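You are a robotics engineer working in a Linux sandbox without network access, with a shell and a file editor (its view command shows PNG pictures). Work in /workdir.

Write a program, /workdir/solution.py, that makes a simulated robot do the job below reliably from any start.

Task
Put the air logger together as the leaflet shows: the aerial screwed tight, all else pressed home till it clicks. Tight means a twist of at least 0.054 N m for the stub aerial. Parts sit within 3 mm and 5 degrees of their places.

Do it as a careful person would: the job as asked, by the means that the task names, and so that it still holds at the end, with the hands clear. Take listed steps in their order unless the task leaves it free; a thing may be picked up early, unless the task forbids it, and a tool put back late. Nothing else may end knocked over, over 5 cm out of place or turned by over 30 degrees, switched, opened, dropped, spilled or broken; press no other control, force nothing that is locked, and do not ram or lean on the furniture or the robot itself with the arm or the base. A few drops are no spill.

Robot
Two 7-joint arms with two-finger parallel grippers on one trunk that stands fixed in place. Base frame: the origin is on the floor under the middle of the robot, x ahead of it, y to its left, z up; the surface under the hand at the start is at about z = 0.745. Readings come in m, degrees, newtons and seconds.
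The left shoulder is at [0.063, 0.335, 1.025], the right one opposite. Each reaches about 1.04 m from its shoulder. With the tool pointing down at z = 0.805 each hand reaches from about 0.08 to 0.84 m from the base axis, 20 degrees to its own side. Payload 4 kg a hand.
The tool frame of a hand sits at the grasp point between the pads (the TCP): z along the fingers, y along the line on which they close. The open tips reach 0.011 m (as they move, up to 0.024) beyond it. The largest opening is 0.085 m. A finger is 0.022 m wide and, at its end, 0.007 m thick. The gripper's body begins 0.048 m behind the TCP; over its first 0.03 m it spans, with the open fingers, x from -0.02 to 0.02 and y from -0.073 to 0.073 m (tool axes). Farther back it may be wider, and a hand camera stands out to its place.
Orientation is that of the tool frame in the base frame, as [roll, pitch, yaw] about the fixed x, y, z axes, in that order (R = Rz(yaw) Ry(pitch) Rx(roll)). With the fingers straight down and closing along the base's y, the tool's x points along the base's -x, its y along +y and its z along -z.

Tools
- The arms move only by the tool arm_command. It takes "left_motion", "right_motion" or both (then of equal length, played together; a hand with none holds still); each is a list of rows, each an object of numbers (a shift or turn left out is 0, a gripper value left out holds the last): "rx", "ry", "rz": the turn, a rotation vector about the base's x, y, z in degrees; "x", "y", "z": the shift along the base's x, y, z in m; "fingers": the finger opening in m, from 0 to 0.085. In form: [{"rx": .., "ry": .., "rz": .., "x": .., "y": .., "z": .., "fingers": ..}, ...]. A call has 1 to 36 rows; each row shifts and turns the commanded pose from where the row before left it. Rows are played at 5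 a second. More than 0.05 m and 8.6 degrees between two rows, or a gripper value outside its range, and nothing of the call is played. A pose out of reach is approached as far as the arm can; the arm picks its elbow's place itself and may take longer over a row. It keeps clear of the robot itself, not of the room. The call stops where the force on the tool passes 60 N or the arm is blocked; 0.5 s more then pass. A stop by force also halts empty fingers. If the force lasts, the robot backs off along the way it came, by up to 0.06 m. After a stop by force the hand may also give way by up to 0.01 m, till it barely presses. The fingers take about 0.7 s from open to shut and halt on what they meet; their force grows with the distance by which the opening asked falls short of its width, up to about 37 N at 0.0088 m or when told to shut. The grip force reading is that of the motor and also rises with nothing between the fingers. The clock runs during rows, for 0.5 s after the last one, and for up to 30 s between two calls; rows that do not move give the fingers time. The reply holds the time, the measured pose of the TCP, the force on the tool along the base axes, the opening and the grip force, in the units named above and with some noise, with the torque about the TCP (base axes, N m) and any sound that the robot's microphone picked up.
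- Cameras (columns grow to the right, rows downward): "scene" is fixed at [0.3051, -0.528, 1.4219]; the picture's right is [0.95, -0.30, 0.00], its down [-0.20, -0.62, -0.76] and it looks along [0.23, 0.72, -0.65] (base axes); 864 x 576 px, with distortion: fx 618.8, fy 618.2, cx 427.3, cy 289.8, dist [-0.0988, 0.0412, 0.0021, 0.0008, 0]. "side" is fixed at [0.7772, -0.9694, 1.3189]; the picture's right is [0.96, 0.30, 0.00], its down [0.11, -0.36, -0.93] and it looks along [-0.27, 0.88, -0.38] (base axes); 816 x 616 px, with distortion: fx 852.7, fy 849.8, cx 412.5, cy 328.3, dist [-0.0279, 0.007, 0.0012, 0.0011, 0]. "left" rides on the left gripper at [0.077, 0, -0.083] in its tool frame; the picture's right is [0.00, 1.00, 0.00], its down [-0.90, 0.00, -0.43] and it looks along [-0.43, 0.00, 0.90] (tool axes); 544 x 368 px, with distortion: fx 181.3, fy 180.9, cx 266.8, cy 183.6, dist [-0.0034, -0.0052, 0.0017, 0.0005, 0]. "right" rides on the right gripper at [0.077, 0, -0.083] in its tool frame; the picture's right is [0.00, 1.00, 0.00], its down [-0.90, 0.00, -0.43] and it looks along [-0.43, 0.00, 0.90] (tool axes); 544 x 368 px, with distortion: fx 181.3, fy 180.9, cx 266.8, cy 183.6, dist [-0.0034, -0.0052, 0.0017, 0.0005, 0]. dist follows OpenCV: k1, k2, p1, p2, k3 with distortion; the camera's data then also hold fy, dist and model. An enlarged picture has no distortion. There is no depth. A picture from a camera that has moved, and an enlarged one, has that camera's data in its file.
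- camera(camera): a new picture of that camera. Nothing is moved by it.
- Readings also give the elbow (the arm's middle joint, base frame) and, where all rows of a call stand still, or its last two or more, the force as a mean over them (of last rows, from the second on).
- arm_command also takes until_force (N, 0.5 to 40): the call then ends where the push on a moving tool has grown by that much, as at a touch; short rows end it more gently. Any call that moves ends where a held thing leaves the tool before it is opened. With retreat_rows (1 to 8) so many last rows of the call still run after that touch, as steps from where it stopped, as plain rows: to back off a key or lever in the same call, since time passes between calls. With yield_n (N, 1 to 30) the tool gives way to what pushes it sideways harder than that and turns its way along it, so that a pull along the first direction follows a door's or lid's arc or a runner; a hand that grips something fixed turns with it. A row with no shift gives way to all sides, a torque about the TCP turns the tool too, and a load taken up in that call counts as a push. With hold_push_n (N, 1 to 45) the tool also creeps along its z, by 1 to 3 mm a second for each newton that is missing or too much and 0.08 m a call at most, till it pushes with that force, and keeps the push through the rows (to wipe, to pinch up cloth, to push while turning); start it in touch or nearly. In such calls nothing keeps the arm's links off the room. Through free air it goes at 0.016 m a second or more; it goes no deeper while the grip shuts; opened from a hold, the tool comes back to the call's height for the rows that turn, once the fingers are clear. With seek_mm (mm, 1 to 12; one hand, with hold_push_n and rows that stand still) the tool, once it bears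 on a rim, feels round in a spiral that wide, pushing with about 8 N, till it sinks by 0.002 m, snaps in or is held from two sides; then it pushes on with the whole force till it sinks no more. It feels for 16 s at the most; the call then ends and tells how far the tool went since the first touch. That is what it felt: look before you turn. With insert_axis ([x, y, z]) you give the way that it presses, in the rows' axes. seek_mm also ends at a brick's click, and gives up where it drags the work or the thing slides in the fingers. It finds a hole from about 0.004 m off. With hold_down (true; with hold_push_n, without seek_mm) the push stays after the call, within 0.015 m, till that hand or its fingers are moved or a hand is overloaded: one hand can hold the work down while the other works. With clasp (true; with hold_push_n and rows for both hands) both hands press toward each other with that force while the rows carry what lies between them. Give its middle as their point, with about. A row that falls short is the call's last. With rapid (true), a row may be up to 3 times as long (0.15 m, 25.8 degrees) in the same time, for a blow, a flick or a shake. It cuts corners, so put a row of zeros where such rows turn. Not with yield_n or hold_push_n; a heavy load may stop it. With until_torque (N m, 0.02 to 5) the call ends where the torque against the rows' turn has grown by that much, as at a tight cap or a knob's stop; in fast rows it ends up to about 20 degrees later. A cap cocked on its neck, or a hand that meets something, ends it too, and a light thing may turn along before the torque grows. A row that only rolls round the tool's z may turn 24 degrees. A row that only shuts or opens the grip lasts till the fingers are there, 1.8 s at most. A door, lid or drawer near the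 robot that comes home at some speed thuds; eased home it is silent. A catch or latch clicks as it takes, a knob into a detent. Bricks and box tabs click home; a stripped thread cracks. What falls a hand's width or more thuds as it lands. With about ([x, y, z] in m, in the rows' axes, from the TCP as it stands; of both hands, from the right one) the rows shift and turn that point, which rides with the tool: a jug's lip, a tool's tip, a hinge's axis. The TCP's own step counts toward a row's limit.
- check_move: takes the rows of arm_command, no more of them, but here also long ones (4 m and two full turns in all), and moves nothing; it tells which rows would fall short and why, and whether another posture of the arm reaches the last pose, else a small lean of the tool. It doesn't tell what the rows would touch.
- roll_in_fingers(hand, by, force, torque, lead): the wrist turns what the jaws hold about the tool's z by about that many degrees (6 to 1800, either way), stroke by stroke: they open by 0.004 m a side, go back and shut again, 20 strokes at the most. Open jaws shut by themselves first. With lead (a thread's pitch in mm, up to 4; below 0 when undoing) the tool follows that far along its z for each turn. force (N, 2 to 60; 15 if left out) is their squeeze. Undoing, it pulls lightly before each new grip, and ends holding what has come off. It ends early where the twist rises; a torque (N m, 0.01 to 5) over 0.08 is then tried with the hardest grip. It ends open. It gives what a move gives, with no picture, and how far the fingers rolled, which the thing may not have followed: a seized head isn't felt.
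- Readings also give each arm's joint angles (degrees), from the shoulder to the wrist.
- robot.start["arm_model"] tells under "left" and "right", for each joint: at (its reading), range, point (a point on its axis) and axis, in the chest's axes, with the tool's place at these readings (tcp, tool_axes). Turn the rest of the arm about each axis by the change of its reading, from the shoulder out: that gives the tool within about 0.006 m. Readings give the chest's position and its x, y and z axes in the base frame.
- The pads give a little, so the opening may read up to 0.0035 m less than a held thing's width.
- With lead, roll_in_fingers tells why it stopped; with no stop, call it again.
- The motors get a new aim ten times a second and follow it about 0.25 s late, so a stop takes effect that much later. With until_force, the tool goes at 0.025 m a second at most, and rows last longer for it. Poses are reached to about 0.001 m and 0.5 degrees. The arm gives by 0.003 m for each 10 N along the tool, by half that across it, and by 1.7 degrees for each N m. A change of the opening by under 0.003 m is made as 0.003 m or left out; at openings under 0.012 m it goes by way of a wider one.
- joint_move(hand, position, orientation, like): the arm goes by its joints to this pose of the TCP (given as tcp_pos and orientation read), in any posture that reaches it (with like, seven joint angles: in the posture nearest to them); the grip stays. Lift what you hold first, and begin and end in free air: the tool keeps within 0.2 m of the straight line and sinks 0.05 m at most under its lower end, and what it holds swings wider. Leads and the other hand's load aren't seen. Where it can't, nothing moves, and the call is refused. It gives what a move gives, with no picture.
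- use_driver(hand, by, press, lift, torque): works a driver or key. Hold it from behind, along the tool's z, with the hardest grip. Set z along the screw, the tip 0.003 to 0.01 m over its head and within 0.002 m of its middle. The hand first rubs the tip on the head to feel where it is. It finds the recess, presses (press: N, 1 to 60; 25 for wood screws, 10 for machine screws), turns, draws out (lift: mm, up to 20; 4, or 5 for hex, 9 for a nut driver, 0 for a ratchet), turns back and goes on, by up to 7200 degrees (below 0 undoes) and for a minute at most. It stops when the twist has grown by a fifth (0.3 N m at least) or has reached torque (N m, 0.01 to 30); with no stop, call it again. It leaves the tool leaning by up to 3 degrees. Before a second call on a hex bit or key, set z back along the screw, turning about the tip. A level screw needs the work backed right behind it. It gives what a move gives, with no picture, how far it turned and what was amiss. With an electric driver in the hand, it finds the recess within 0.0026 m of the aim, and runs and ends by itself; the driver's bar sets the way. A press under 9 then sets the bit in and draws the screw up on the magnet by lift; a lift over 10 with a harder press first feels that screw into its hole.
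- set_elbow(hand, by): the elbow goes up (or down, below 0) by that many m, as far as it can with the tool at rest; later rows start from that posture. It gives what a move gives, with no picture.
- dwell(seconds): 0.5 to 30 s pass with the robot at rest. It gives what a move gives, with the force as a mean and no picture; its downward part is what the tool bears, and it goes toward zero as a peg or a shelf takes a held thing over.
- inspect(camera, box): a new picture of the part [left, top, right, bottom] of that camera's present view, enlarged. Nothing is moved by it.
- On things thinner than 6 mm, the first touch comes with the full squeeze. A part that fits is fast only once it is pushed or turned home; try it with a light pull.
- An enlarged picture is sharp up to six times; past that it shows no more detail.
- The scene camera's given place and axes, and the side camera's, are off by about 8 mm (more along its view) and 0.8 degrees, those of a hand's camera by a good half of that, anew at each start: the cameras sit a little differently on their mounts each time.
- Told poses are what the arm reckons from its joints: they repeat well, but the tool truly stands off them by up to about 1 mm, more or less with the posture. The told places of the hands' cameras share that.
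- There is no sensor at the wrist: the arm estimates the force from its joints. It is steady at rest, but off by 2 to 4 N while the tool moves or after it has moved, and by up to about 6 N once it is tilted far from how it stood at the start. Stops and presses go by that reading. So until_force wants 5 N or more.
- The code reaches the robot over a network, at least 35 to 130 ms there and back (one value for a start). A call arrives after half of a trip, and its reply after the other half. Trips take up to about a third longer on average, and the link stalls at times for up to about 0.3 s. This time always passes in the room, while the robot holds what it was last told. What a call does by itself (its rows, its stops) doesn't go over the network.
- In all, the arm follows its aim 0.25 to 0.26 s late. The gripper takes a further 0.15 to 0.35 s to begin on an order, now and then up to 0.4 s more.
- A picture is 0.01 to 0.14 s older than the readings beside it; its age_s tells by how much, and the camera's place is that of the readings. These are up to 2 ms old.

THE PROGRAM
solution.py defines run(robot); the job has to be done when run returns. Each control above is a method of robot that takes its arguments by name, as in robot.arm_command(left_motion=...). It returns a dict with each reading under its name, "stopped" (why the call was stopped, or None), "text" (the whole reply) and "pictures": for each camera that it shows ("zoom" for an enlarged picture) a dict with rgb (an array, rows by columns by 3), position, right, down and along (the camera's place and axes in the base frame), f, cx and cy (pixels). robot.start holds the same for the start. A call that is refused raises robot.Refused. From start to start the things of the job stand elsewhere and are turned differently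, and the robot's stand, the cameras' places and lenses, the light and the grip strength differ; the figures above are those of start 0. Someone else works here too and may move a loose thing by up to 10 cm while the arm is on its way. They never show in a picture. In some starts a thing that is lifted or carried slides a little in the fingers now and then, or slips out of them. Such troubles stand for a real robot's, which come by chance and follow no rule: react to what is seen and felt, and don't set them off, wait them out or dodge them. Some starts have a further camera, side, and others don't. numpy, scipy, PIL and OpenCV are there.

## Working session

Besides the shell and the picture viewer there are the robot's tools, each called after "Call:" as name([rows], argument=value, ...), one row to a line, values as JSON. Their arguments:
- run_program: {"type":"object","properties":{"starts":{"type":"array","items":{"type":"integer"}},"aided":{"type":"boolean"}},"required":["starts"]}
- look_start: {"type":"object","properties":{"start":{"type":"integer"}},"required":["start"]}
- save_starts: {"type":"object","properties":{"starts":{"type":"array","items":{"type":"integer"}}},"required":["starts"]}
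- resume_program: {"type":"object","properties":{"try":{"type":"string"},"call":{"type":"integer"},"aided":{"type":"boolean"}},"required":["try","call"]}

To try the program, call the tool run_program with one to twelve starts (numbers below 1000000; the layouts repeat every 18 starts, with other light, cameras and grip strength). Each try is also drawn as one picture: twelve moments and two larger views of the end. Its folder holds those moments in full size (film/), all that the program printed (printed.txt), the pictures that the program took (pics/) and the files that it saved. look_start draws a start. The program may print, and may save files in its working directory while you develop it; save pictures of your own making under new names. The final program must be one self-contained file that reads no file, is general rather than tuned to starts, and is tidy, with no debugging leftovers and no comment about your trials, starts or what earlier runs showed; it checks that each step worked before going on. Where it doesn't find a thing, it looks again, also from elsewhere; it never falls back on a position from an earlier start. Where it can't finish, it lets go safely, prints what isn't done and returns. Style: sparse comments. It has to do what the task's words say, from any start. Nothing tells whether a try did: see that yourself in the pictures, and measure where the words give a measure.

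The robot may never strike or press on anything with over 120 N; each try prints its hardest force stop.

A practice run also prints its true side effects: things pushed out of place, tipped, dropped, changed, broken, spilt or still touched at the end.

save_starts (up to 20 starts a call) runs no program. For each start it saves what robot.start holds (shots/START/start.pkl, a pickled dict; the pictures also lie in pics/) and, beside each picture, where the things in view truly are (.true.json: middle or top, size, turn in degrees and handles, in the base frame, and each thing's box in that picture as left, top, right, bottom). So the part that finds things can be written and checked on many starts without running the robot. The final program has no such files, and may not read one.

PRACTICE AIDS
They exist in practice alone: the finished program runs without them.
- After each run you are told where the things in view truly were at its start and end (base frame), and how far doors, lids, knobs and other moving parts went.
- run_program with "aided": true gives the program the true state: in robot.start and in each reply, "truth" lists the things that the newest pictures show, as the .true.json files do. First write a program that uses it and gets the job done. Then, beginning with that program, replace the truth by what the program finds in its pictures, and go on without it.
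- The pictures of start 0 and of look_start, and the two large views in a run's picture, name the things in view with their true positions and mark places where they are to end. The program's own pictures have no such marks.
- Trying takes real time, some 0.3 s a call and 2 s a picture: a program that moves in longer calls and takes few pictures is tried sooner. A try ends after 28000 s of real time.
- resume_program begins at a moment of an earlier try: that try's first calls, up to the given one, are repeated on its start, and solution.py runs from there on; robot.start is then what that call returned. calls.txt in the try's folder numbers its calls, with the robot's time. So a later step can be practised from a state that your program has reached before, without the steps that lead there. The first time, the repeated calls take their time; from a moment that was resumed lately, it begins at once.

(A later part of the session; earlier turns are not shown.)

```bash
cd /workdir; cat src/g_hands.py
```

```text
# ---------------------------------------------------------------- picking up and putting down

GAP = 14.0
CARRY = TABLE + 57
STILL = (0.02, 0.3, 0.02, 0.02, 0.02, 0.1)
SUNK = (0.02, 0.3, 5.0, 0.02, 0.02, 0.1)
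SWUNG = (3.0, 0.3, 5.0, 0.02, 8.0, 0.1)


LEANS = (0, 20, -20, 35, 50, -40, 90, -90, 140, -130, 180)


def span(part, yaw):
    """The part's width between fingers that are turned by this angle."""
    return 2 * part.shape.high[0] if part.period == 180 and yaw % 180 else part.width


def grip_on(part, yaw, lean=0.0):
    """The tool's pose in the part's frame."""
    tips = max(part.tips, 2 + 11 * math.sin(math.radians(abs(lean))))
    if abs(lean) > 60 and part is not AERIAL:
        return pointing((0, 0, 9), yaw, lean) @ pose(z=5 - fingertip(span(part, yaw)))
    return pointing((0, 0, tips), yaw, lean) @ pose(z=-fingertip(span(part, yaw)))


def stance_after(part, yaw, lean):
    """How a grip can set the part down, with the hand leaning no more than the bench allows."""
    pitch = 90 * math.ceil((lean - 50) / 90) if lean != -40 else 0
    return grounded(part.shape, pose(ry=-90 if lean == -130 else pitch) @ pose(rz=-yaw))


class Hands(Bench):
    def awkwardness(self, arm, T, opening, but, play=12):
        """How badly the hand fits in at a pose; None if the arm can't take it."""
        hand, cost = hand_shape(round(opening)), 0.0
        points, wrist = apply(T, hand.points), apply(T, arm.wrist)
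        if points[:, 2].min() < TABLE + 0.5 or arm.short_by(T) > -6 or wrist[0] < 190:
            return None
        for place in (T, pose(z=70) @ T) if T[2, 2] > -0.98 else [T]:
            joints = next(arm.postures(place, arm.joints, play), None)
            if joints is None:
                return None
            cost += (max(0.0, 300 - wrist[0]) / 5 + max(0.0, joints[3] - 115)) * (1 + T[2, 2])
        for shape, place in self.things(but):
            if norm((place - T)[:2, 3]) < 220 + shape.radius:
                clearance = hand.distance(apply(inverse(T) @ place, shape.skin)).min()
                cost += max(0.0, 12 - clearance) ** 2
        return cost + max(0.0, self.room.overstep(points))

    def grasps(self, arm, part, lean=0, step=None):
        """Costs, turns and poses of the tool on a part for picking it up."""
        T = self.spots[part]
        outward = heading(T[:3, 3] - arm.shoulder)
        for yaw in range(0, 360, step or min(part.period, 180) or 15):
            grip, width = grip_on(part, yaw, lean), span(part, yaw)
            tool, pads = T @ grip, np.vstack([pad.points for pad in hand_shape(round(width)).solids[:2]])
            if tool[2, 2] > -0.55 or abs(tool[2, 1]) > 0.55:
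                continue
            lowest = min(apply(place @ grip, pads)[:, 2].min() for place in (T, stance_after(part, yaw, lean)))
            grip = grip @ pose(z=min(0.0, lowest - TABLE - 1.8) / 0.64)
            cost = self.awkwardness(arm, T @ grip, width + GAP, part)
            if cost is not None:
                cost += abs(wrap(heading(tool[:, 0]) - outward)) / 30 + 100 * abs(tool[2, 1]) * (not part.period)
                yield cost, yaw, grip

    def aloft(self, T, height):
        """The pose raised till the hand and its load are over a height."""
        return pose(z=max(0.0, height - self.arm.bulk(T)[:, 2].min())) @ T

    def headroom(self, path, margin, but=None):
        """By how much a path has to be raised for the hand and its load to clear the things."""
        arm, lift = self.arm, 0
        bodies = [(hand_shape(round(arm.opening)), pose()), (arm.held.shape, arm.hold)]
        for shape, place in self.things(but):
            skin = apply(place, shape.skin)
            for T in path:
                while lift < 90 and norm((place - T)[:2, 3]) < 220 + shape.radius and any(
                        body.distance(apply(inverse(pose(z=lift) @ T @ hold), skin)).min() < margin
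                        for body, hold in bodies):
                    lift += 5
        return lift

    def carry(self, goal):
        """Takes the load to over a pose, no higher than the things on the way call for."""
        arm = self.arm
        self.rise(arm, self.aloft(arm.aim, CARRY)[2, 3])
        goal = self.aloft(goal, CARRY)
        stops = [arm.joints] + [joints for _, joints in arm.route(goal, self.room)]
        lift = self.headroom([T for leg in zip(stops, stops[1:]) for T, _, _ in arm.sweep(*leg, 25)], 18)
        trace("carry", lift, len(stops))
        self.rise(arm, arm.tool[2, 3] + lift)
        arm.travel(pose(z=lift) @ goal, self.room)

    def pick(self, arm, part, grip, width):
        self.use(arm)
        self.calibrate()
        self.rise(arm)
        nearest = apply(inverse(grip), part.shape.points)[:, 2].min()
        standoff = fingertip(width) - nearest + 12
        arm.travel(self.aloft(self.spots[part] @ grip @ pose(z=-standoff - 40), self.room.top + 15), self.room)
        arm.go(self.recheck(part, 15) @ grip @ pose(z=-standoff), opening=width + GAP)
        T = self.recheck(part, 6)
        if arm.move(T @ grip, step=5, until_force=12):
            self.forget(*set(self.spots) - {HOLDER, BASE})
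            raise Trouble("the fingers met something")
        arm.heard = ""
        arm.fingers(0)
        if abs(arm.opening - width) > 2.5:
            arm.fingers(width + GAP)
            self.forget(part)
            raise Trouble("the grip missed")
        view = self.look(part, T, 6)
        local = inverse(arm.tool) @ T
        centred = arm.tool @ pose(y=-apply(local, part.shape.middle)[1]) @ local
        fit = refine(part.shape, [view], centred)
        arm.held, arm.hold = part, inverse(arm.tool) @ (fit.T if fit.score > FAINT else centred)
        trace("grip", round(fit.score, 2), twist(grip @ arm.hold), dev_true(part, fit.T))
        self.stance = pose(z=TABLE)
        del self.spots[part]
        arm.go(pose(z=20) @ arm.aim, step=8, rest=0)

    def regauge(self):
        """Measures how the part now sits in the fingers; False if it is not made out."""
        arm, shape = self.arm, self.arm.held.shape
        view = arm.look(around(shape, arm.tool @ arm.hold, 12))
        pads = pose(z=fingertip(round(arm.opening)) - 5)
        frame, hold = arm.tool @ pads, inverse(pads) @ arm.hold
        fits = [(refine(shape, [view], frame @ hold, sigma, frame), bonus)
                for sigma, bonus in ((STILL, 0.28), (SUNK, 0.18), (SWUNG, 0.0))]
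        if max(fit.score for fit, _ in fits) < 0.65:
            fits += [(refine(shape, [view], frame @ pose(z=sunk, ry=swung) @ hold, SWUNG, frame), -0.04)
                     for sunk in (0, 4, 8) for swung in (-20, -10, 0, 10, 20)]
        fit = max(fits, key=lambda pair: pair[0].score + pair[1])[0]
        trace("regauge", *[(round(f.score, 2), twist(inverse(frame) @ f.T @ inverse(hold))[[0, 1, 2, 4]].round(2).tolist()) for f in [f for f, _ in fits[:3]] + [fit]], dev_true(arm.held, fit.T))
        if fit.score > FAINT:
            arm.hold = inverse(arm.tool) @ fit.T
        return fit.score > FAINT

    def free_spots(self, part):
        """Clear places among the things, where both arms reach; the best first."""
        hull = ConvexHull(self.ground)
        spots = GRID[::10, ::10, :2].reshape(-1, 2)
        spots = spots[(spots @ hull.equations[:, :2].T + hull.equations[:, 2]).max(axis=1) < 0]
        points = level(spots, TABLE + 3)
        clear = np.min([shape.distance(apply(inverse(T), points)) for shape, T in self.things()], axis=0)
        reach = np.max([np.linalg.norm(spots - arm.shoulder[:2], axis=1) for arm in self.arms], axis=0)
        cost = np.maximum(part.shape.radius + 55 - clear, 0) + np.maximum(reach - 600, 0)
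        return spots[np.argsort(cost + reach / 50)]

    def put_down(self, later=None):
        """Sets the held part on a clear spot of the bench, with room for a later grip."""
        arm, part, options = self.arm, self.arm.held, []
        for rank, xy in enumerate(self.free_spots(part)[:27:3]):
            for yaw in range(0, 360, 30):
                T = pose(*xy, rz=yaw) @ self.stance
                costs = [self.awkwardness(arm, T @ grip, arm.opening + GAP, None)
                         for grip in (inverse(arm.hold), later) if grip is not None]
                if None not in costs:
                    skin = apply(T, part.shape.skin)
                    clear = min((shape.distance(apply(inverse(place), skin)).min()
                                 for shape, place in self.things()), default=30)
                    options.append((sum(costs) + rank + max(0.0, 30 - clear) ** 2, T))
        for cost, T in sorted(options, key=lambda option: option[0])[:6]:
            trace("put_down", cost, twist(T))
            try:
                self.carry(T @ inverse(arm.hold))
            except Blocked:
                continue
            arm.go(pose(z=12) @ T @ inverse(arm.hold))
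            self.regauge()
            arm.go(pose(z=8) @ T @ inverse(arm.hold))
            self.release()
            return self.note(part, T)
        raise Trouble("no clear spot to put it down")

    def release(self):
        """Lowers the load till it bears, and lets go."""
        arm = self.arm
        arm.lower(arm.bulk(arm.aim)[:, 2].min() - TABLE + 15, 5, step=2)
        arm.go(pose(z=0.3) @ arm.tool)
        self.let_go()

    def let_go(self, gap=GAP):
        arm = self.arm
        nearest = apply(arm.hold, arm.held.shape.points)[:, 2].min()
        arm.held = None
        arm.fingers(arm.opening + gap)
        arm.go(arm.aim @ pose(z=min(-40, nearest - 35)), step=15)

    def shift(self, part):
        """Moves a part to where both arms reach it, and turns it toward upright on the way."""
        for limit in (60, 120):
            for lean in LEANS:
                for arm in sorted(self.arms, key=lambda arm: arm is not self.arm):
                    grasps = self.grasps(arm, part, lean, 90 if part.period == 180 else None)
                    cost, yaw, grip = min(grasps, key=lambda grasp: grasp[0], default=(limit, 0, None))
                    if cost < limit:
                        trace("shift", arm.hand, lean, yaw, cost)
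                        self.pick(arm, part, grip, span(part, yaw))
                        self.stance = stance_after(part, yaw, lean)
                        righting = {90: 50, 140: 50, -90: -40, -130: -40, 180: 140}.get(lean)
                        later = righting and grip_on(part, yaw, righting) @ pose(z=-7)
                        return self.put_down(later)
        self.forget(part)
        raise Trouble("no hand can get at it")
```

```bash
cd /workdir; cat src/h_job.py; cat dev.py build.py
```

```text
# ---------------------------------------------------------------- the job

NUDGES = [(0, 0), (0, 0), (0.8, 0), (-0.8, 0), (0, 0.8), (0, -0.8), (1.4, 0), (-1.4, 0)]
STROKE = 144
THREAD, PITCH = 4.0, 1.0
TWIST = 0.07
ATTEMPTS = 7
PUSH = 28
HOME = 1.5
SEATED = (0.03, 0.5, 3.0, 0.005, 0.005, 0.3)


class Job(Hands):
    def assemble(self):
        """Returns the parts that could not be fitted."""
        for step, part in enumerate(STEPS):
            if not self.install(part):
                return STEPS[step:]
        return []

    def install(self, part):
        for attempt in range(ATTEMPTS):
            try:
                if attempt:
                    self.back_off()
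                self.use(self.arm or self.arms[0])
                self.survey()
                if self.lies_in_place(part):
                    self.forget(part)
                    self.fitted += (part,)
                if part not in self.fitted:
                    self.fetch(part)
                    self.fit(part)
                self.fasten(part)
                return True
            except Trouble as trouble:
                print(f"{part.name}: {trouble}")
                if isinstance(trouble, Slipped):
                    self.fallen[part] = self.arm.tool[:2, 3]
        return False

    def back_off(self):
        arm = self.arm or self.arms[0]
        if not arm.held:
            arm.fingers(arm.opening + 8)
        self.rise(arm)

    def withdraw(self):
        """Leaves the hand empty and clear of everything."""
        arm = self.arm or self.arms[0]
        for way in (self.put_down, self.release, lambda: arm.fingers(arm.opening + GAP), None):
            try:
                if way is None:
                    self.rise(arm, HOVER + 70)
                elif arm.held:
                    way()
            except Trouble as trouble:
                print(f"while withdrawing: {trouble}")

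    def seat(self, part):
        return self.spots[BASE] @ pose(*part.seat)

    def seatings(self, arm, part, yaws=(0, 180)):
        """Costs and turns of the tool on the base for fitting a part; best with the base in view."""
        sweep = (0, STROKE / 2, STROKE) if part is AERIAL else (0,)
        for yaw in range(0, 360, 20) if part is AERIAL else yaws:
            costs = [self.awkwardness(arm, self.seat(part) @ grip_on(part, yaw - turned),
                                      part.width + GAP, BASE) for turned in sweep]
            if part is AERIAL and None not in costs:
                rolls = [next(arm.postures(self.seat(part) @ grip_on(part, yaw - turned), arm.joints, 12))[6]
                         for turned in (0, STROKE)]
                costs.append(None if np.ptp(rolls) > 180 else max(costs) + max(0, np.abs(rolls).max() - 125))
            if None not in costs:
                yield max(costs) + 20 * np.sign(part.seat[0]) * math.cos(math.radians(yaw)), yaw

    def fetch(self, part):
        for _ in range(5):
            if self.arm.held and tilt(self.arm.hold) > 168 and tilt(self.stance) < 1:
                return
            if self.arm.held:
                self.put_down()
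            T = self.spots[part]
            ready = tilt(T) < 1 and (T[2, 3] < TABLE + 1 or part is AERIAL)
            for arm in sorted(self.arms, key=lambda arm: arm is not self.arm) if ready else []:
                plans = []
                for cost, yaw, grip in self.grasps(arm, part):
                    if part is COVER or not plans:
                        later = min(self.seatings(arm, part, [yaw] if part is COVER else (0, 180)), default=None)
                    if later:
                        plans.append((cost + later[0], yaw, grip))
                if plans:
                    cost, yaw, grip = min(plans, key=lambda plan: plan[0])
                    trace("plan", arm.hand, cost, yaw)
                    return self.pick(arm, part, grip, part.width)
            self.shift(part)
        raise Trouble("no arm reaches both it and its place")

    def lies_in_place(self, part):
        if part not in self.spots:
            return False
        T = inverse(self.seat(part)) @ self.spots[part]
        askew = abs(wrap(heading(T[:, 0]) * 360 / part.period)) * part.period / 360 if part.period else 0
        return norm(T[:2, 3]) < 1.6 and T[2, 3] < part.inside + 0.5 and max(tilt(T), askew) < 5

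    def over_seat(self, part, yaw, height):
        """The tool's pose that holds the part this high over its seat."""
        grip = inverse(self.arm.hold)
        spin = wrap(yaw - heading(grip[:, 0]))
        if part.period:
            spin = part.period * round(spin / part.period)
        return self.seat(part) @ pose(z=height, rz=spin) @ grip

    def offset(self, part):
        """Where the held part is, seen from its seat."""
        return (inverse(self.seat(part)) @ self.arm.tool @ self.arm.hold)[:3, 3]

    def fit(self, part):
        """Carries the held part to its seat and leaves it there."""
        arm = self.arm
        yaws = [180 * round(heading(inverse(arm.hold)[:, 0]) / 180)] if part is COVER else (0, 180)
        _, yaw = min(self.seatings(arm, part, yaws), default=(None, None))
        if yaw is None:
            self.put_down()
            raise Trouble("its place is out of this hand's reach")
        over, away = self.over_seat(part, yaw, part.entry + 7), 45 + 0.65 * part.width
        self.carry(min((self.aside(over, side) for side in (-away, away)), key=self.detour))
        self.recheck(BASE, 15)
        if not self.land(part, yaw):
            self.put_down()
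            self.doubt(part, self.spots[part])
            raise Trouble("it has to be taken afresh")
        self.fitted += (part,)
        if part is not AERIAL:
            self.let_go(8)

    def aside(self, T, by):
        """A pose shifted across the base."""
        return pose(*by * self.spots[BASE][:3, 1]) @ T

    def detour(self, T):
        arm = self.arm
        return (norm((T - arm.tool)[:2, 3]) + 2 * self.headroom([T], 8, BASE)
                + 10 * max(0.0, arm.short_by(T) + 6) + 3 * max(0.0, self.room.overstep(arm.bulk(T))))

    def come_in(self, part, goal):
        """Comes down beside the base, as far as the loose things allow, and across to a pose."""
        path = [self.aside(goal, by) for by in np.linspace(self.offset(part)[1], 0, 8)]
        if norm((path[0] - goal)[:2, 3]) > 10:
            lift = pose(z=self.headroom(path, 8, BASE))
            trace("come_in", lift[2, 3])
            self.arm.go(self.arm.drawn_in(lift @ path[0]), rest=0)
            if lift[2, 3]:
                self.arm.go(self.arm.drawn_in(lift @ goal), rest=0)
        self.arm.go(goal)

    def doubt(self, part, T):
        """A part that has fallen, looks alike from both ends and won't fit is taken to be upside down."""
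        if part in self.fallen and part in (BATTERY, KNOB):
            self.fitted = tuple(other for other in self.fitted if other is not part)
            self.note(part, spun(T, part.shape.middle, 180 * T[:3, 1]))
            raise Trouble("it seems to be upside down")

    def land(self, part, yaw):
        """Lowers the part till it bears and pushes it in; again, a little aside, if it meets a rim."""
        arm = self.arm
        for attempt, nudge in enumerate(NUDGES):
            if not self.held_straight():
                break
            self.come_in(part, self.over_seat(part, yaw, part.entry + 7))
            if part is not COVER:
                self.recheck(BASE, 5)
            if not self.held_straight():
                break
            arm.settle(self.over_seat(part, yaw, part.entry + 2) @ pose(*nudge))
            trace("before", self.offset(part))
            arm.heard = ""
            if not arm.lower(part.entry + 12, 7):
                break
            trace("touch", self.offset(part), arm.heard)
            limit = part.inside + (0.08 if part is AERIAL else 0.25) * attempt
            if self.offset(part)[2] > limit and not self.clicked():
                self.wiggle()
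                arm.lower(part.entry + 6, 5)
                trace("wiggled", self.offset(part), arm.heard)
            if self.offset(part)[2] < limit or self.clicked():
                if part is AERIAL:
                    return True
                arm.lower(24, PUSH, step=2)
                trace("pushed", self.offset(part), arm.heard)
                if self.clicked():
                    return True
                if self.held_straight(3) and self.offset(part)[2] < min(part.inside - 0.5, 2.5):
                    return True
            arm.go(pose(z=part.entry + 5 - self.offset(part)[2]) @ arm.tool, step=8)
        return False

    def held_straight(self, within=12):
        return self.regauge() and tilt(self.arm.hold) > 180 - within

    def wiggle(self):
        """Rubs the part round a small circle, so that it can drop off a rim into its place."""
        path = np.vstack([[0, 0], circle(1.0, count=8), circle(1.5, count=8), [0, 0]])
        self.arm.play([{"x": x, "y": y} for x, y in (np.diff(path, axis=0) / 1000).tolist()])

    def clicked(self):
        heard = self.arm.heard
        return max(heard.rfind("snap"), heard.rfind("click")) > heard.rfind("pop")

    def fasten(self, part):
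        """Sees that a part on its seat is home, and works on it till it is."""
        if part is AERIAL:
            self.screw()
        for _ in range(3):
            height = self.standing_height(part)
            if part is AERIAL or self.clicked():
                if height is None or height < HOME:
                    return
                if part is AERIAL:
                    raise Trouble("it is tight but not down")
            elif height is None:
                self.fitted = self.fitted[:-1]
                raise Slipped("it is not on its seat")
            if self.press(part) and height < HOME:
                if not self.clicked():
                    self.doubt(part, self.seat(part))
                return
        raise Trouble("it does not go home")

    def standing_height(self, part):
        """How far over its seat a part is seen to stand; None if it is not made out."""
        T = self.recheck(BASE, 8) @ pose(*part.seat)
        rest = logger(self.fitted[:-1]), self.spots[BASE]
        rims = [] if part.rim is None else [(Shape(Solid(prism(part.rim, BOARD, RIM))), rest[1])]
        view = self.arm.look(around(part.shape, T, 8), rims + [rest] * (part is not COVER))
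        frame = pose(*T[:3, 3], rz=heading(self.arm.tool[:, 0]))
        fit = max((refine(part.shape, [view], T @ pose(z=height), SEATED, frame)
                   for height in (0, 3)), key=lambda fit: fit.score)
        trace("DONE", part.name, self.arm.heard.split(), round(fit.score, 2), "height", (inverse(T) @ fit.T)[:3, 3], dev_seat(part))
        return (inverse(T) @ fit.T)[2, 3] if fit.score > LIKELY else None

    def press(self, part):
        """Presses on top of a part with the shut fingers; True if the full force was reached."""
        arm = self.arm
        _, yaw = min(self.seatings(arm, part), default=(0, 0))
        top = self.seat(part) @ pose(z=part.shape.high[2] + fingertip(0))
        if not arm.at(top @ pointing((0, 0, 20), yaw)):
            self.rise(arm)
            arm.travel(top @ pointing((0, 0, 90), yaw), self.room)
        arm.fingers(0)
        arm.go(top @ pointing((0, 0, 14), yaw))
        pressed = arm.lower(45, PUSH + 8, step=2)
        arm.go(top @ pointing((0, 0, 20), yaw))
        arm.fingers(part.width + GAP)
        return pressed

    def wind_back(self, yaw, height=0.0):
        """Turns the open hand back round the aerial, for a new grip."""
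        arm, goal = self.arm, self.seat(AERIAL) @ pose(z=height) @ grip_on(AERIAL, yaw)
        angle = heading((inverse(arm.aim) @ goal)[:, 0])
        count = math.ceil(abs(angle) / 24) or 1
        row = dict(zip(("rx", "ry", "rz"), (arm.aim[:3, 2] * angle / count).tolist()))
        arm.aim = arm.aim @ pose(rz=angle)
        if arm.play([row] * count + [{}]):
            raise Trouble("the hand met something")
        arm.go(goal)

    def stroke(self, angle):
        """Turns the aerial, pressing so that the thread takes and the logger stays put."""
        arm = self.arm
        arm.fingers(AERIAL.width - 4.4)
        if arm.opening < AERIAL.width - 3:
            raise Trouble("the fingers closed on nothing")
        arm.go(pose(z=-6) @ arm.aim, rest=0)
        arm.go(arm.aim @ pose(rz=angle), rest=0)
        arm.go(pose(z=6) @ arm.aim)
        arm.fingers(AERIAL.width + 9)

    def straddle(self):
        """Brings the open fingers down round the aerial on its post; returns how high it stands."""
        arm = self.arm
        _, yaw = min(self.seatings(arm, AERIAL), default=(0, 0))
        self.rise(arm)
        arm.fingers(AERIAL.width + GAP)
        arm.travel(self.seat(AERIAL) @ pose(z=85) @ grip_on(AERIAL, yaw), self.room)
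        self.recheck(BASE, 15)
        height = self.standing_height(AERIAL)
        if height is None:
            self.fitted = self.fitted[:-1]
            raise Slipped("it is not on its post")
        arm.go(self.seat(AERIAL) @ pose(z=height) @ grip_on(AERIAL, yaw), step=8)
        return height

    def screw(self):
        """Turns the aerial down its thread, and at the last by feel, till twice running it is tight."""
        arm, tight = self.arm, False
        height = THREAD if arm.held else self.straddle() - 1
        arm.held = None
        yaw = heading((inverse(self.seat(AERIAL)) @ arm.tool)[:, 0])
        while height > 0.9 * PITCH:
            self.stroke(STROKE)
            height -= PITCH * STROKE / 360
            self.wind_back(yaw, height)
            trace("stroke", height, arm.joints, dev_seat(AERIAL))
        for _ in range(16):
            stopped = arm.call("roll_in_fingers", hand=arm.hand, by=STROKE, force=30, torque=TWIST, lead=PITCH)
            arm.aim = arm.tool
            trace("roll", stopped, arm.reply.get("fingers rolled"))
            if tight and "twist" in str(stopped) and arm.reply.get("fingers rolled", 0) < 15:
                return arm.go(pose(z=75) @ arm.aim)
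            tight = "twist" in str(stopped)
            self.wind_back(yaw)
            if tight:
                self.stroke(16)
                self.wind_back(yaw)
        raise Trouble("it does not come tight")


def run(robot):
    job = Job(robot)
    left = job.assemble()
    job.withdraw()
    print("Not fitted: " + ", ".join(part.name for part in left) if left else "The logger is assembled.")

# ================================================================ DEV
import pickle as _pk, time as _time, sys as _sys, traceback as _tb
np.set_printoptions(precision=2,suppress=True,linewidth=220)
class Dev:
    log=[]; truth={}; n=0; last={}; out=open('trace.txt','w'); notes=[]
_print=print
def trace(*a): _print(*a,file=Dev.out,flush=True)
def print(*a): _print(*a); trace('PRINT',*a)
class Proxy:
    def __init__(s,r):
        s._r=r; s.start=r.start; s.Refused=r.Refused; s._note(r.start)
    def _note(s,r):
        for k,v in r.items():
            if k not in('pictures','text'): Dev.last[k]=v
        for x in r.get('truth') or []: Dev.truth[x['name']]=x
    def __getattr__(s,k):
        f=getattr(s._r,k)
        def g(**a):
            who=[x.name for x in _tb.extract_stack()[:-1] if x.name not in('g','call','play','move','go','run','_run','_run_code','<module>','<genexpr>','<listcomp>','wrapped','__call__')][-3:]
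            try: r=f(**a)
            except s.Refused as e:
                print('REFUSED',k,e); raise
            s._note(r); Dev.n+=1
            if k=='inspect':
                p=dict(r['pictures']['zoom']); p['rgb']=cv2.imencode('.jpg',p['rgb'][...,::-1],[cv2.IMWRITE_JPEG_QUALITY,97,cv2.IMWRITE_JPEG_SAMPLING_FACTOR,cv2.IMWRITE_JPEG_SAMPLING_FACTOR_444])[1]
                Dev.log.append(dict(n=Dev.n,who=who,pic=p,hand=a['camera'],read={k:v for k,v in Dev.last.items() if k.startswith(a['camera'])},truth=dict(Dev.truth),fits=[]))
            else:
                h=a.get('hand') or [x for x in('left','right') if x+'_motion' in a][0] if k!='dwell' else 'left'
                opt={k:v for k,v in a.items() if k not in('hand','position','orientation','like') and not k.endswith('_motion')}
                ex={k:v for k,v in r.items() if v and not k.startswith(("left_","right_","chest","stopped","left joints","right joints")) and k not in('pictures','text','truth','clock')}
                trace(f"  [{Dev.n}] {r['clock']:.0f}s {'/'.join(who[-2:])} {h[0]} {np.array(r[h+'_tcp_pos'])*1000} {r[h+'_orientation']} o={r[h+'_opening']*1000:.1f} F={r[h+'_force']}",opt or '',
                      ('q=%s'%np.round(r[h+'_joint angles']).astype(int)+(' LIKE %s'%np.round(a['like']) if abs(np.array(a['like'])-r[h+'_joint angles']).max()>8 else '')) if k=='joint_move' else '',('STOP '+r['stopped'][:110]) if r['stopped'] else '',ex or '')
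            return r
        return g
_View=View
class View(_View):
    def __init__(s,*a,**k):
        _View.__init__(s,*a,**k); s.entry=Dev.log[-1] if Dev.log else None
        if s.entry is not None: s.entry['camera']=s.camera
_refine=refine
def refine(shape,views,T,*a,**k):
    f=_refine(shape,views,T,*a,**k)
    for v in views:
        if getattr(v,'entry',None) is None: continue
        P,n,t,_=v.outline(shape,f.T)
        if len(P):
            uv=v.project(P)[0]; o,st=v.edges(uv,n,t,3)
            v.entry['fits'].append(dict(uv=uv.astype(np.float16),hit=((abs(o)<1.2)&(st>1.5*v.floor)).any(1),score=f.score,T=f.T,T0=T,size=tuple(shape.high-shape.low)))
    return f
TRUE={BASE:'logger base',BATTERY:'battery pack',DUST:'dust sensor',DISPLAY:'display module',GAS:'gas sensor',COVER:'logger cover',CAP:'inlet cap',KNOB:'menu knob',AERIAL:'stub aerial',HOLDER:'aerial holder'}
def dev_true(part,T):
    t=Dev.truth.get(TRUE[part])
    if not t: return ''
    return 'true-est %s tilt %s'%(np.array(t['centre'])*1000-apply(T,part.shape.middle),t['tilt'])
def dev_seat(part):
    t,b=Dev.truth.get(TRUE[part]),Dev.truth.get('logger base')
    if not t: return ''
    B=pose(*np.array(b['centre'][:2])*1000,TABLE,rz=b['yaw'])
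    return 'seat err %s tilt %s'%(apply(inverse(B),np.r_[t['centre'][:2],t['foot_top_z'][0]]*1000)-part.seat,t['tilt'])
_run=run
def run(robot):
    t=_time.time(); c=_time.process_time()
    try: _run(Proxy(robot))
    except BaseException: _tb.print_exc(file=_sys.stdout)
    print('real',round(_time.time()-t),'cpu',round(_time.process_time()-c),'pictures',len(Dev.log))
    _pk.dump(Dev.log,open('log.pkl','wb'))
import sys,glob
parts=sorted(glob.glob('/workdir/src/[a-z]_*.py'))
src=''.join(open(p).read().rstrip('\n')+'\n\n\n' for p in parts).rstrip('\n')+'\n'
for a in sys.argv[1:]:
    if a.endswith('.py'): src+='\n'+open(a).read()
if 'final' not in sys.argv: src+=open('/workdir/dev.py').read()
open('/workdir/solution.py','w').write(src); compile(src,'solution.py','exec'); print(len(src.splitlines()),'lines')
```

```bash
cd /workdir; python build.py; cp -r src src_024
```

```text
1729 lines
```

Call:
run_program(starts=[3,6,10,11,12,13], aided=true)

```text
start 3: the program ran to its end; ended at 638 s after 365 calls; force stops 0; side effects: none; picture: runs/025_start3/film.png
truly, at the start (base frame, m): logger base middle [0.499, 0.123, 0.768], turned -33.0 degrees; battery pack middle [0.382, 0.335, 0.753], turned -29.0 degrees; dust sensor middle [0.333, 0.111, 0.753], turned -174.0 degrees; display module middle [0.336, 0.031, 0.757], turned -113.0 degrees; gas sensor middle [0.374, 0.232, 0.754], turned 40.0 degrees; logger cover middle [0.349, -0.101, 0.759], turned 81.0 degrees; inlet cap middle [0.53, 0.249, 0.753], turned -75.0 degrees; menu knob middle [0.52, -0.152, 0.753], turned 147.0 degrees; stub aerial middle [0.558, -0.076, 0.79], turned 92.0 degrees; aerial holder middle [0.558, -0.076, 0.752], turned -88.0 degrees; air logger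 leaflet middle [0.757, 0.23, 0.878], turned -101.0 degrees
truly, at the end (base frame, m): logger base middle [0.476, 0.104, 0.768], turned -53.0 degrees; battery pack middle [0.443, 0.148, 0.761], turned -53.0 degrees; dust sensor middle [0.466, 0.119, 0.761], turned 127.0 degrees; display module middle [0.49, 0.087, 0.764], turned 127.0 degrees; gas sensor middle [0.508, 0.062, 0.762], turned 176.0 degrees; logger cover middle [0.476, 0.104, 0.765], turned -53.0 degrees; inlet cap middle [0.466, 0.119, 0.782], turned -115.0 degrees; menu knob middle [0.52, 0.047, 0.788], turned -35.0 degrees; stub aerial middle [0.43, 0.167, 0.819], turned 120.0 degrees; steel thumb nut middle [0.495, -0.458, 0.849], turned -90.0 degrees; aerial holder middle [0.558, -0.076, 0.752], turned -88.0 degrees; air logger leaflet middle [0.757, 0.23, 0.878], turned -101.0 degrees; fan guard middle [0.495, -0.5, 0.839], turned -90.0 degrees; dust filter middle [0.495, -0.5, 0.831], turned -90.0 degrees; steel thumb nut middle [0.495, -0.542, 0.849], turned -90.0 degrees; fan shroud middle [0.495, -0.5, 0.822], turned -90.0 degrees
battery: the battery is not where it was
dust sensor: it slipped out of the fingers
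aerial: the base is not where it was
The logger is assembled.
real 858 cpu 53 pictures 111

start 6: the program ran to its end; ended at 580 s after 355 calls; force stops 0; side effects: none; picture: runs/025_start6/film.png
truly, at the start (base frame, m): logger base middle [0.569, 0.143, 0.768], turned -91.0 degrees; battery pack middle [0.598, 0.335, 0.753], turned -161.0 degrees; dust sensor middle [0.503, 0.277, 0.753], turned 68.0 degrees; display module middle [0.457, 0.159, 0.757], turned 64.0 degrees; gas sensor middle [0.473, 0.082, 0.754], turned -50.0 degrees; logger cover middle [0.444, -0.13, 0.759], turned -127.0 degrees; inlet cap middle [0.604, -0.15, 0.753], turned -99.0 degrees; menu knob middle [0.665, 0.126, 0.753], turned 31.0 degrees; stub aerial middle [0.637, -0.04, 0.79], turned 57.0 degrees; aerial holder middle [0.637, -0.04, 0.752], turned -123.0 degrees; steel thumb nut middle [0.595, -0.458, 0.849], turned -90.0 degrees
truly, at the end (base frame, m): logger base middle [0.558, 0.144, 0.768], turned -98.0 degrees; battery pack middle [0.566, 0.199, 0.761], turned 82.0 degrees; dust sensor middle [0.561, 0.162, 0.761], turned -8.0 degrees; display module middle [0.555, 0.122, 0.764], turned 82.0 degrees; gas sensor middle [0.551, 0.092, 0.762], turned 66.0 degrees; logger cover middle [0.558, 0.144, 0.765], turned -98.0 degrees; inlet cap middle [0.561, 0.162, 0.782], turned -164.0 degrees; menu knob middle [0.548, 0.073, 0.788], turned 107.0 degrees; stub aerial middle [0.57, 0.221, 0.819], turned 118.0 degrees; air logger leaflet middle [0.87, 0.148, 0.878], turned -102.0 degrees; aerial holder middle [0.637, -0.04, 0.752], turned -123.0 degrees
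menu knob: the menu knob is not where it was
The logger is assembled.
real 765 cpu 39 pictures 103

start 10: the program ran to its end; ended at 504 s after 300 calls; force stops 0; side effects: none; picture: runs/025_start10/film.png
truly, at the start (base frame, m): logger base middle [0.532, 0.219, 0.768], turned 88.0 degrees; battery pack middle [0.419, 0.296, 0.753], turned -80.0 degrees; dust sensor middle [0.571, 0.376, 0.753], turned 40.0 degrees; display module middle [0.638, 0.299, 0.757], turned -121.0 degrees; gas sensor middle [0.359, 0.269, 0.754], turned 52.0 degrees; logger cover middle [0.353, 0.067, 0.759], turned -96.0 degrees; inlet cap middle [0.465, 0.106, 0.753], turned 64.0 degrees; menu knob middle [0.503, 0.031, 0.753], turned 160.0 degrees; stub aerial middle [0.593, -0.001, 0.79], turned 106.0 degrees; aerial holder middle [0.593, -0.001, 0.752], turned -74.0 degrees
truly, at the end (base frame, m): logger base middle [0.533, 0.219, 0.768], turned 88.0 degrees; battery pack middle [0.531, 0.164, 0.761], turned 87.0 degrees; dust sensor middle [0.532, 0.201, 0.761], turned 88.0 degrees; display module middle [0.534, 0.241, 0.764], turned 88.0 degrees; gas sensor middle [0.535, 0.272, 0.762], turned -21.0 degrees; logger cover middle [0.533, 0.219, 0.765], turned 88.0 degrees; inlet cap middle [0.532, 0.201, 0.782], turned 165.0 degrees; menu knob middle [0.536, 0.291, 0.788], turned 131.0 degrees; stub aerial middle [0.53, 0.141, 0.819], turned -88.0 degrees; aerial holder middle [0.593, -0.001, 0.752], turned -74.0 degrees; air logger leaflet middle [0.783, 0.007, 0.878], turned -87.0 degrees; steel thumb nut middle [0.495, -0.458, 0.849], turned -90.0 degrees; fan guard middle [0.495, -0.5, 0.839], turned -90.0 degrees; dust filter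 middle [0.495, -0.5, 0.831], turned -90.0 degrees; fan shroud middle [0.495, -0.5, 0.822], turned -90.0 degrees; file server middle [0.495, -0.5, 0.797], turned -90.0 degrees
The logger is assembled.
real 677 cpu 31 pictures 88

start 11: the program ran to its end; ended at 678 s after 377 calls; force stops 0; side effects: none; picture: runs/025_start11/film.png
truly, at the start (base frame, m): logger base middle [0.481, 0.186, 0.768], turned -85.0 degrees; battery pack middle [0.354, 0.211, 0.753], turned -63.0 degrees; dust sensor middle [0.616, 0.096, 0.753], turned 104.0 degrees; display module middle [0.395, 0.325, 0.757], turned -72.0 degrees; gas sensor middle [0.426, 0.067, 0.754], turned 75.0 degrees; logger cover middle [0.358, -0.09, 0.759], turned 73.0 degrees; inlet cap middle [0.521, 0.043, 0.753], turned -178.0 degrees; menu knob middle [0.461, -0.139, 0.753], turned -167.0 degrees; stub aerial middle [0.502, -0.033, 0.79], turned 88.0 degrees; aerial holder middle [0.502, -0.033, 0.752], turned -92.0 degrees; steel thumb nut middle [0.495, -0.458, 0.849], turned -90.0 degrees; air logger leaflet middle [0.788, 0.208, 0.878], turned -87.0 degrees; fan guard middle [0.495, -0.5, 0.839], turned -90.0 degrees; dust filter middle [0.495, -0.5, 0.831], turned -90.0 degrees; fan shroud middle [0.495, -0.5, 0.822], turned -90.0 degrees; file server middle [0.495, -0.5, 0.797], turned -90.0 degrees
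truly, at the end (base frame, m): logger base middle [0.481, 0.188, 0.768], turned -85.0 degrees; battery pack middle [0.476, 0.242, 0.761], turned -84.0 degrees; dust sensor middle [0.479, 0.206, 0.761], turned 5.0 degrees; display module middle [0.483, 0.166, 0.764], turned 95.0 degrees; gas sensor middle [0.486, 0.135, 0.762], turned -157.0 degrees; logger cover middle [0.481, 0.188, 0.765], turned -85.0 degrees; inlet cap middle [0.479, 0.206, 0.782], turned 144.0 degrees; menu knob middle [0.488, 0.116, 0.788], turned -130.0 degrees; stub aerial middle [0.474, 0.265, 0.819], turned 130.0 degrees; air logger leaflet middle [0.788, 0.208, 0.878], turned -87.0 degrees; aerial holder middle [0.502, -0.033, 0.752], turned -92.0 degrees; new fan middle [0.495, -0.5, 0.807], turned -90.0 degrees; file server middle [0.495, -0.5, 0.797], turned -90.0 degrees; clogged fan middle [0.385, -0.67, 0.755], turned -90.0 degrees
display: it slipped out of the fingers
menu knob: it slipped out of the fingers
The logger is assembled.
real 858 cpu 53 pictures 110

start 12: the program ran to its end; ended at 684 s after 371 calls; force stops 0; side effects: none; picture: runs/025_start12/film.png
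truly, at the start (base frame, m): logger base middle [0.585, 0.335, 0.768], turned 120.0 degrees; battery pack middle [0.54, 0.057, 0.753], turned -33.0 degrees; dust sensor middle [0.407, 0.247, 0.753], turned -72.0 degrees; display module middle [0.524, 0.136, 0.757], turned 5.0 degrees; gas sensor middle [0.535, -0.042, 0.754], turned 101.0 degrees; logger cover middle [0.396, 0.067, 0.759], turned 40.0 degrees; inlet cap middle [0.308, 0.186, 0.753], turned 66.0 degrees; menu knob middle [0.383, -0.045, 0.753], turned -18.0 degrees; stub aerial middle [0.438, -0.102, 0.79], turned 96.0 degrees; aerial holder middle [0.438, -0.102, 0.752], turned -84.0 degrees; air logger leaflet middle [0.796, 0.084, 0.878], turned -94.0 degrees; steel thumb nut middle [0.495, -0.458, 0.849], turned -90.0 degrees
truly, at the end (base frame, m): logger base middle [0.582, 0.335, 0.768], turned 123.0 degrees; battery pack middle [0.612, 0.289, 0.761], turned 122.0 degrees; dust sensor middle [0.592, 0.32, 0.761], turned 123.0 degrees; display module middle [0.57, 0.353, 0.764], turned -57.0 degrees; gas sensor middle [0.554, 0.38, 0.762], turned 95.0 degrees; logger cover middle [0.582, 0.335, 0.765], turned 123.0 degrees; inlet cap middle [0.592, 0.32, 0.782], turned -142.0 degrees; menu knob middle [0.543, 0.396, 0.788], turned -14.0 degrees; stub aerial middle [0.624, 0.269, 0.819], turned -78.0 degrees; air logger leaflet middle [0.796, 0.084, 0.878], turned -94.0 degrees; steel thumb nut middle [0.495, -0.458, 0.849], turned -90.0 degrees; fan guard middle [0.495, -0.5, 0.839], turned -90.0 degrees; dust filter middle [0.495, -0.5, 0.831], turned -90.0 degrees; fan shroud middle [0.495, -0.5, 0.822], turned -90.0 degrees; new fan middle [0.495, -0.5, 0.807], turned -90.0 degrees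; file server middle [0.495, -0.5, 0.797], turned -90.0 degrees
dust sensor: it slipped out of the fingers
dust sensor: the dust sensor is not where it was
display: it slipped out of the fingers
The logger is assembled.
real 888 cpu 67 pictures 112

start 13: the program ran to its end; ended at 573 s after 335 calls; force stops 0; side effects: none; picture: runs/025_start13/film.png
truly, at the start (base frame, m): logger base middle [0.453, 0.113, 0.768], turned -86.0 degrees; battery pack middle [0.449, 0.245, 0.753], turned 68.0 degrees; dust sensor middle [0.571, 0.189, 0.753], turned -152.0 degrees; display module middle [0.445, 0.308, 0.757], turned 72.0 degrees; gas sensor middle [0.334, 0.232, 0.754], turned 139.0 degrees; logger cover middle [0.355, -0.096, 0.759], turned -75.0 degrees; inlet cap middle [0.587, -0.004, 0.753], turned -60.0 degrees; menu knob middle [0.365, 0.138, 0.753], turned -19.0 degrees; stub aerial middle [0.366, 0.058, 0.79], turned 76.0 degrees; air logger leaflet middle [0.735, 0.21, 0.878], turned -87.0 degrees; aerial holder middle [0.366, 0.058, 0.752], turned -104.0 degrees; steel thumb nut middle [0.445, -0.458, 0.849], turned -90.0 degrees
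truly, at the end (base frame, m): logger base middle [0.432, 0.115, 0.768], turned -103.0 degrees; battery pack middle [0.444, 0.169, 0.761], turned -103.0 degrees; dust sensor middle [0.436, 0.133, 0.761], turned 77.0 degrees; display module middle [0.427, 0.094, 0.764], turned 77.0 degrees; gas sensor middle [0.419, 0.064, 0.762], turned -128.0 degrees; logger cover middle [0.432, 0.115, 0.765], turned -103.0 degrees; inlet cap middle [0.436, 0.133, 0.782], turned -134.0 degrees; menu knob middle [0.415, 0.045, 0.788], turned 88.0 degrees; stub aerial middle [0.45, 0.191, 0.819], turned 58.0 degrees; aerial holder middle [0.361, 0.059, 0.752], turned -106.0 degrees; steel thumb nut middle [0.445, -0.458, 0.849], turned -90.0 degrees; air logger leaflet middle [0.735, 0.21, 0.878], turned -87.0 degrees; fan guard middle [0.445, -0.5, 0.839], turned -90.0 degrees; dust filter middle [0.445, -0.5, 0.831], turned -90.0 degrees; steel thumb nut middle [0.445, -0.542, 0.849], turned -90.0 degrees; fan shroud middle [0.445, -0.5, 0.822], turned -90.0 degrees
aerial: the base is not where it was
The logger is assembled.
real 758 cpu 41 pictures 97
```

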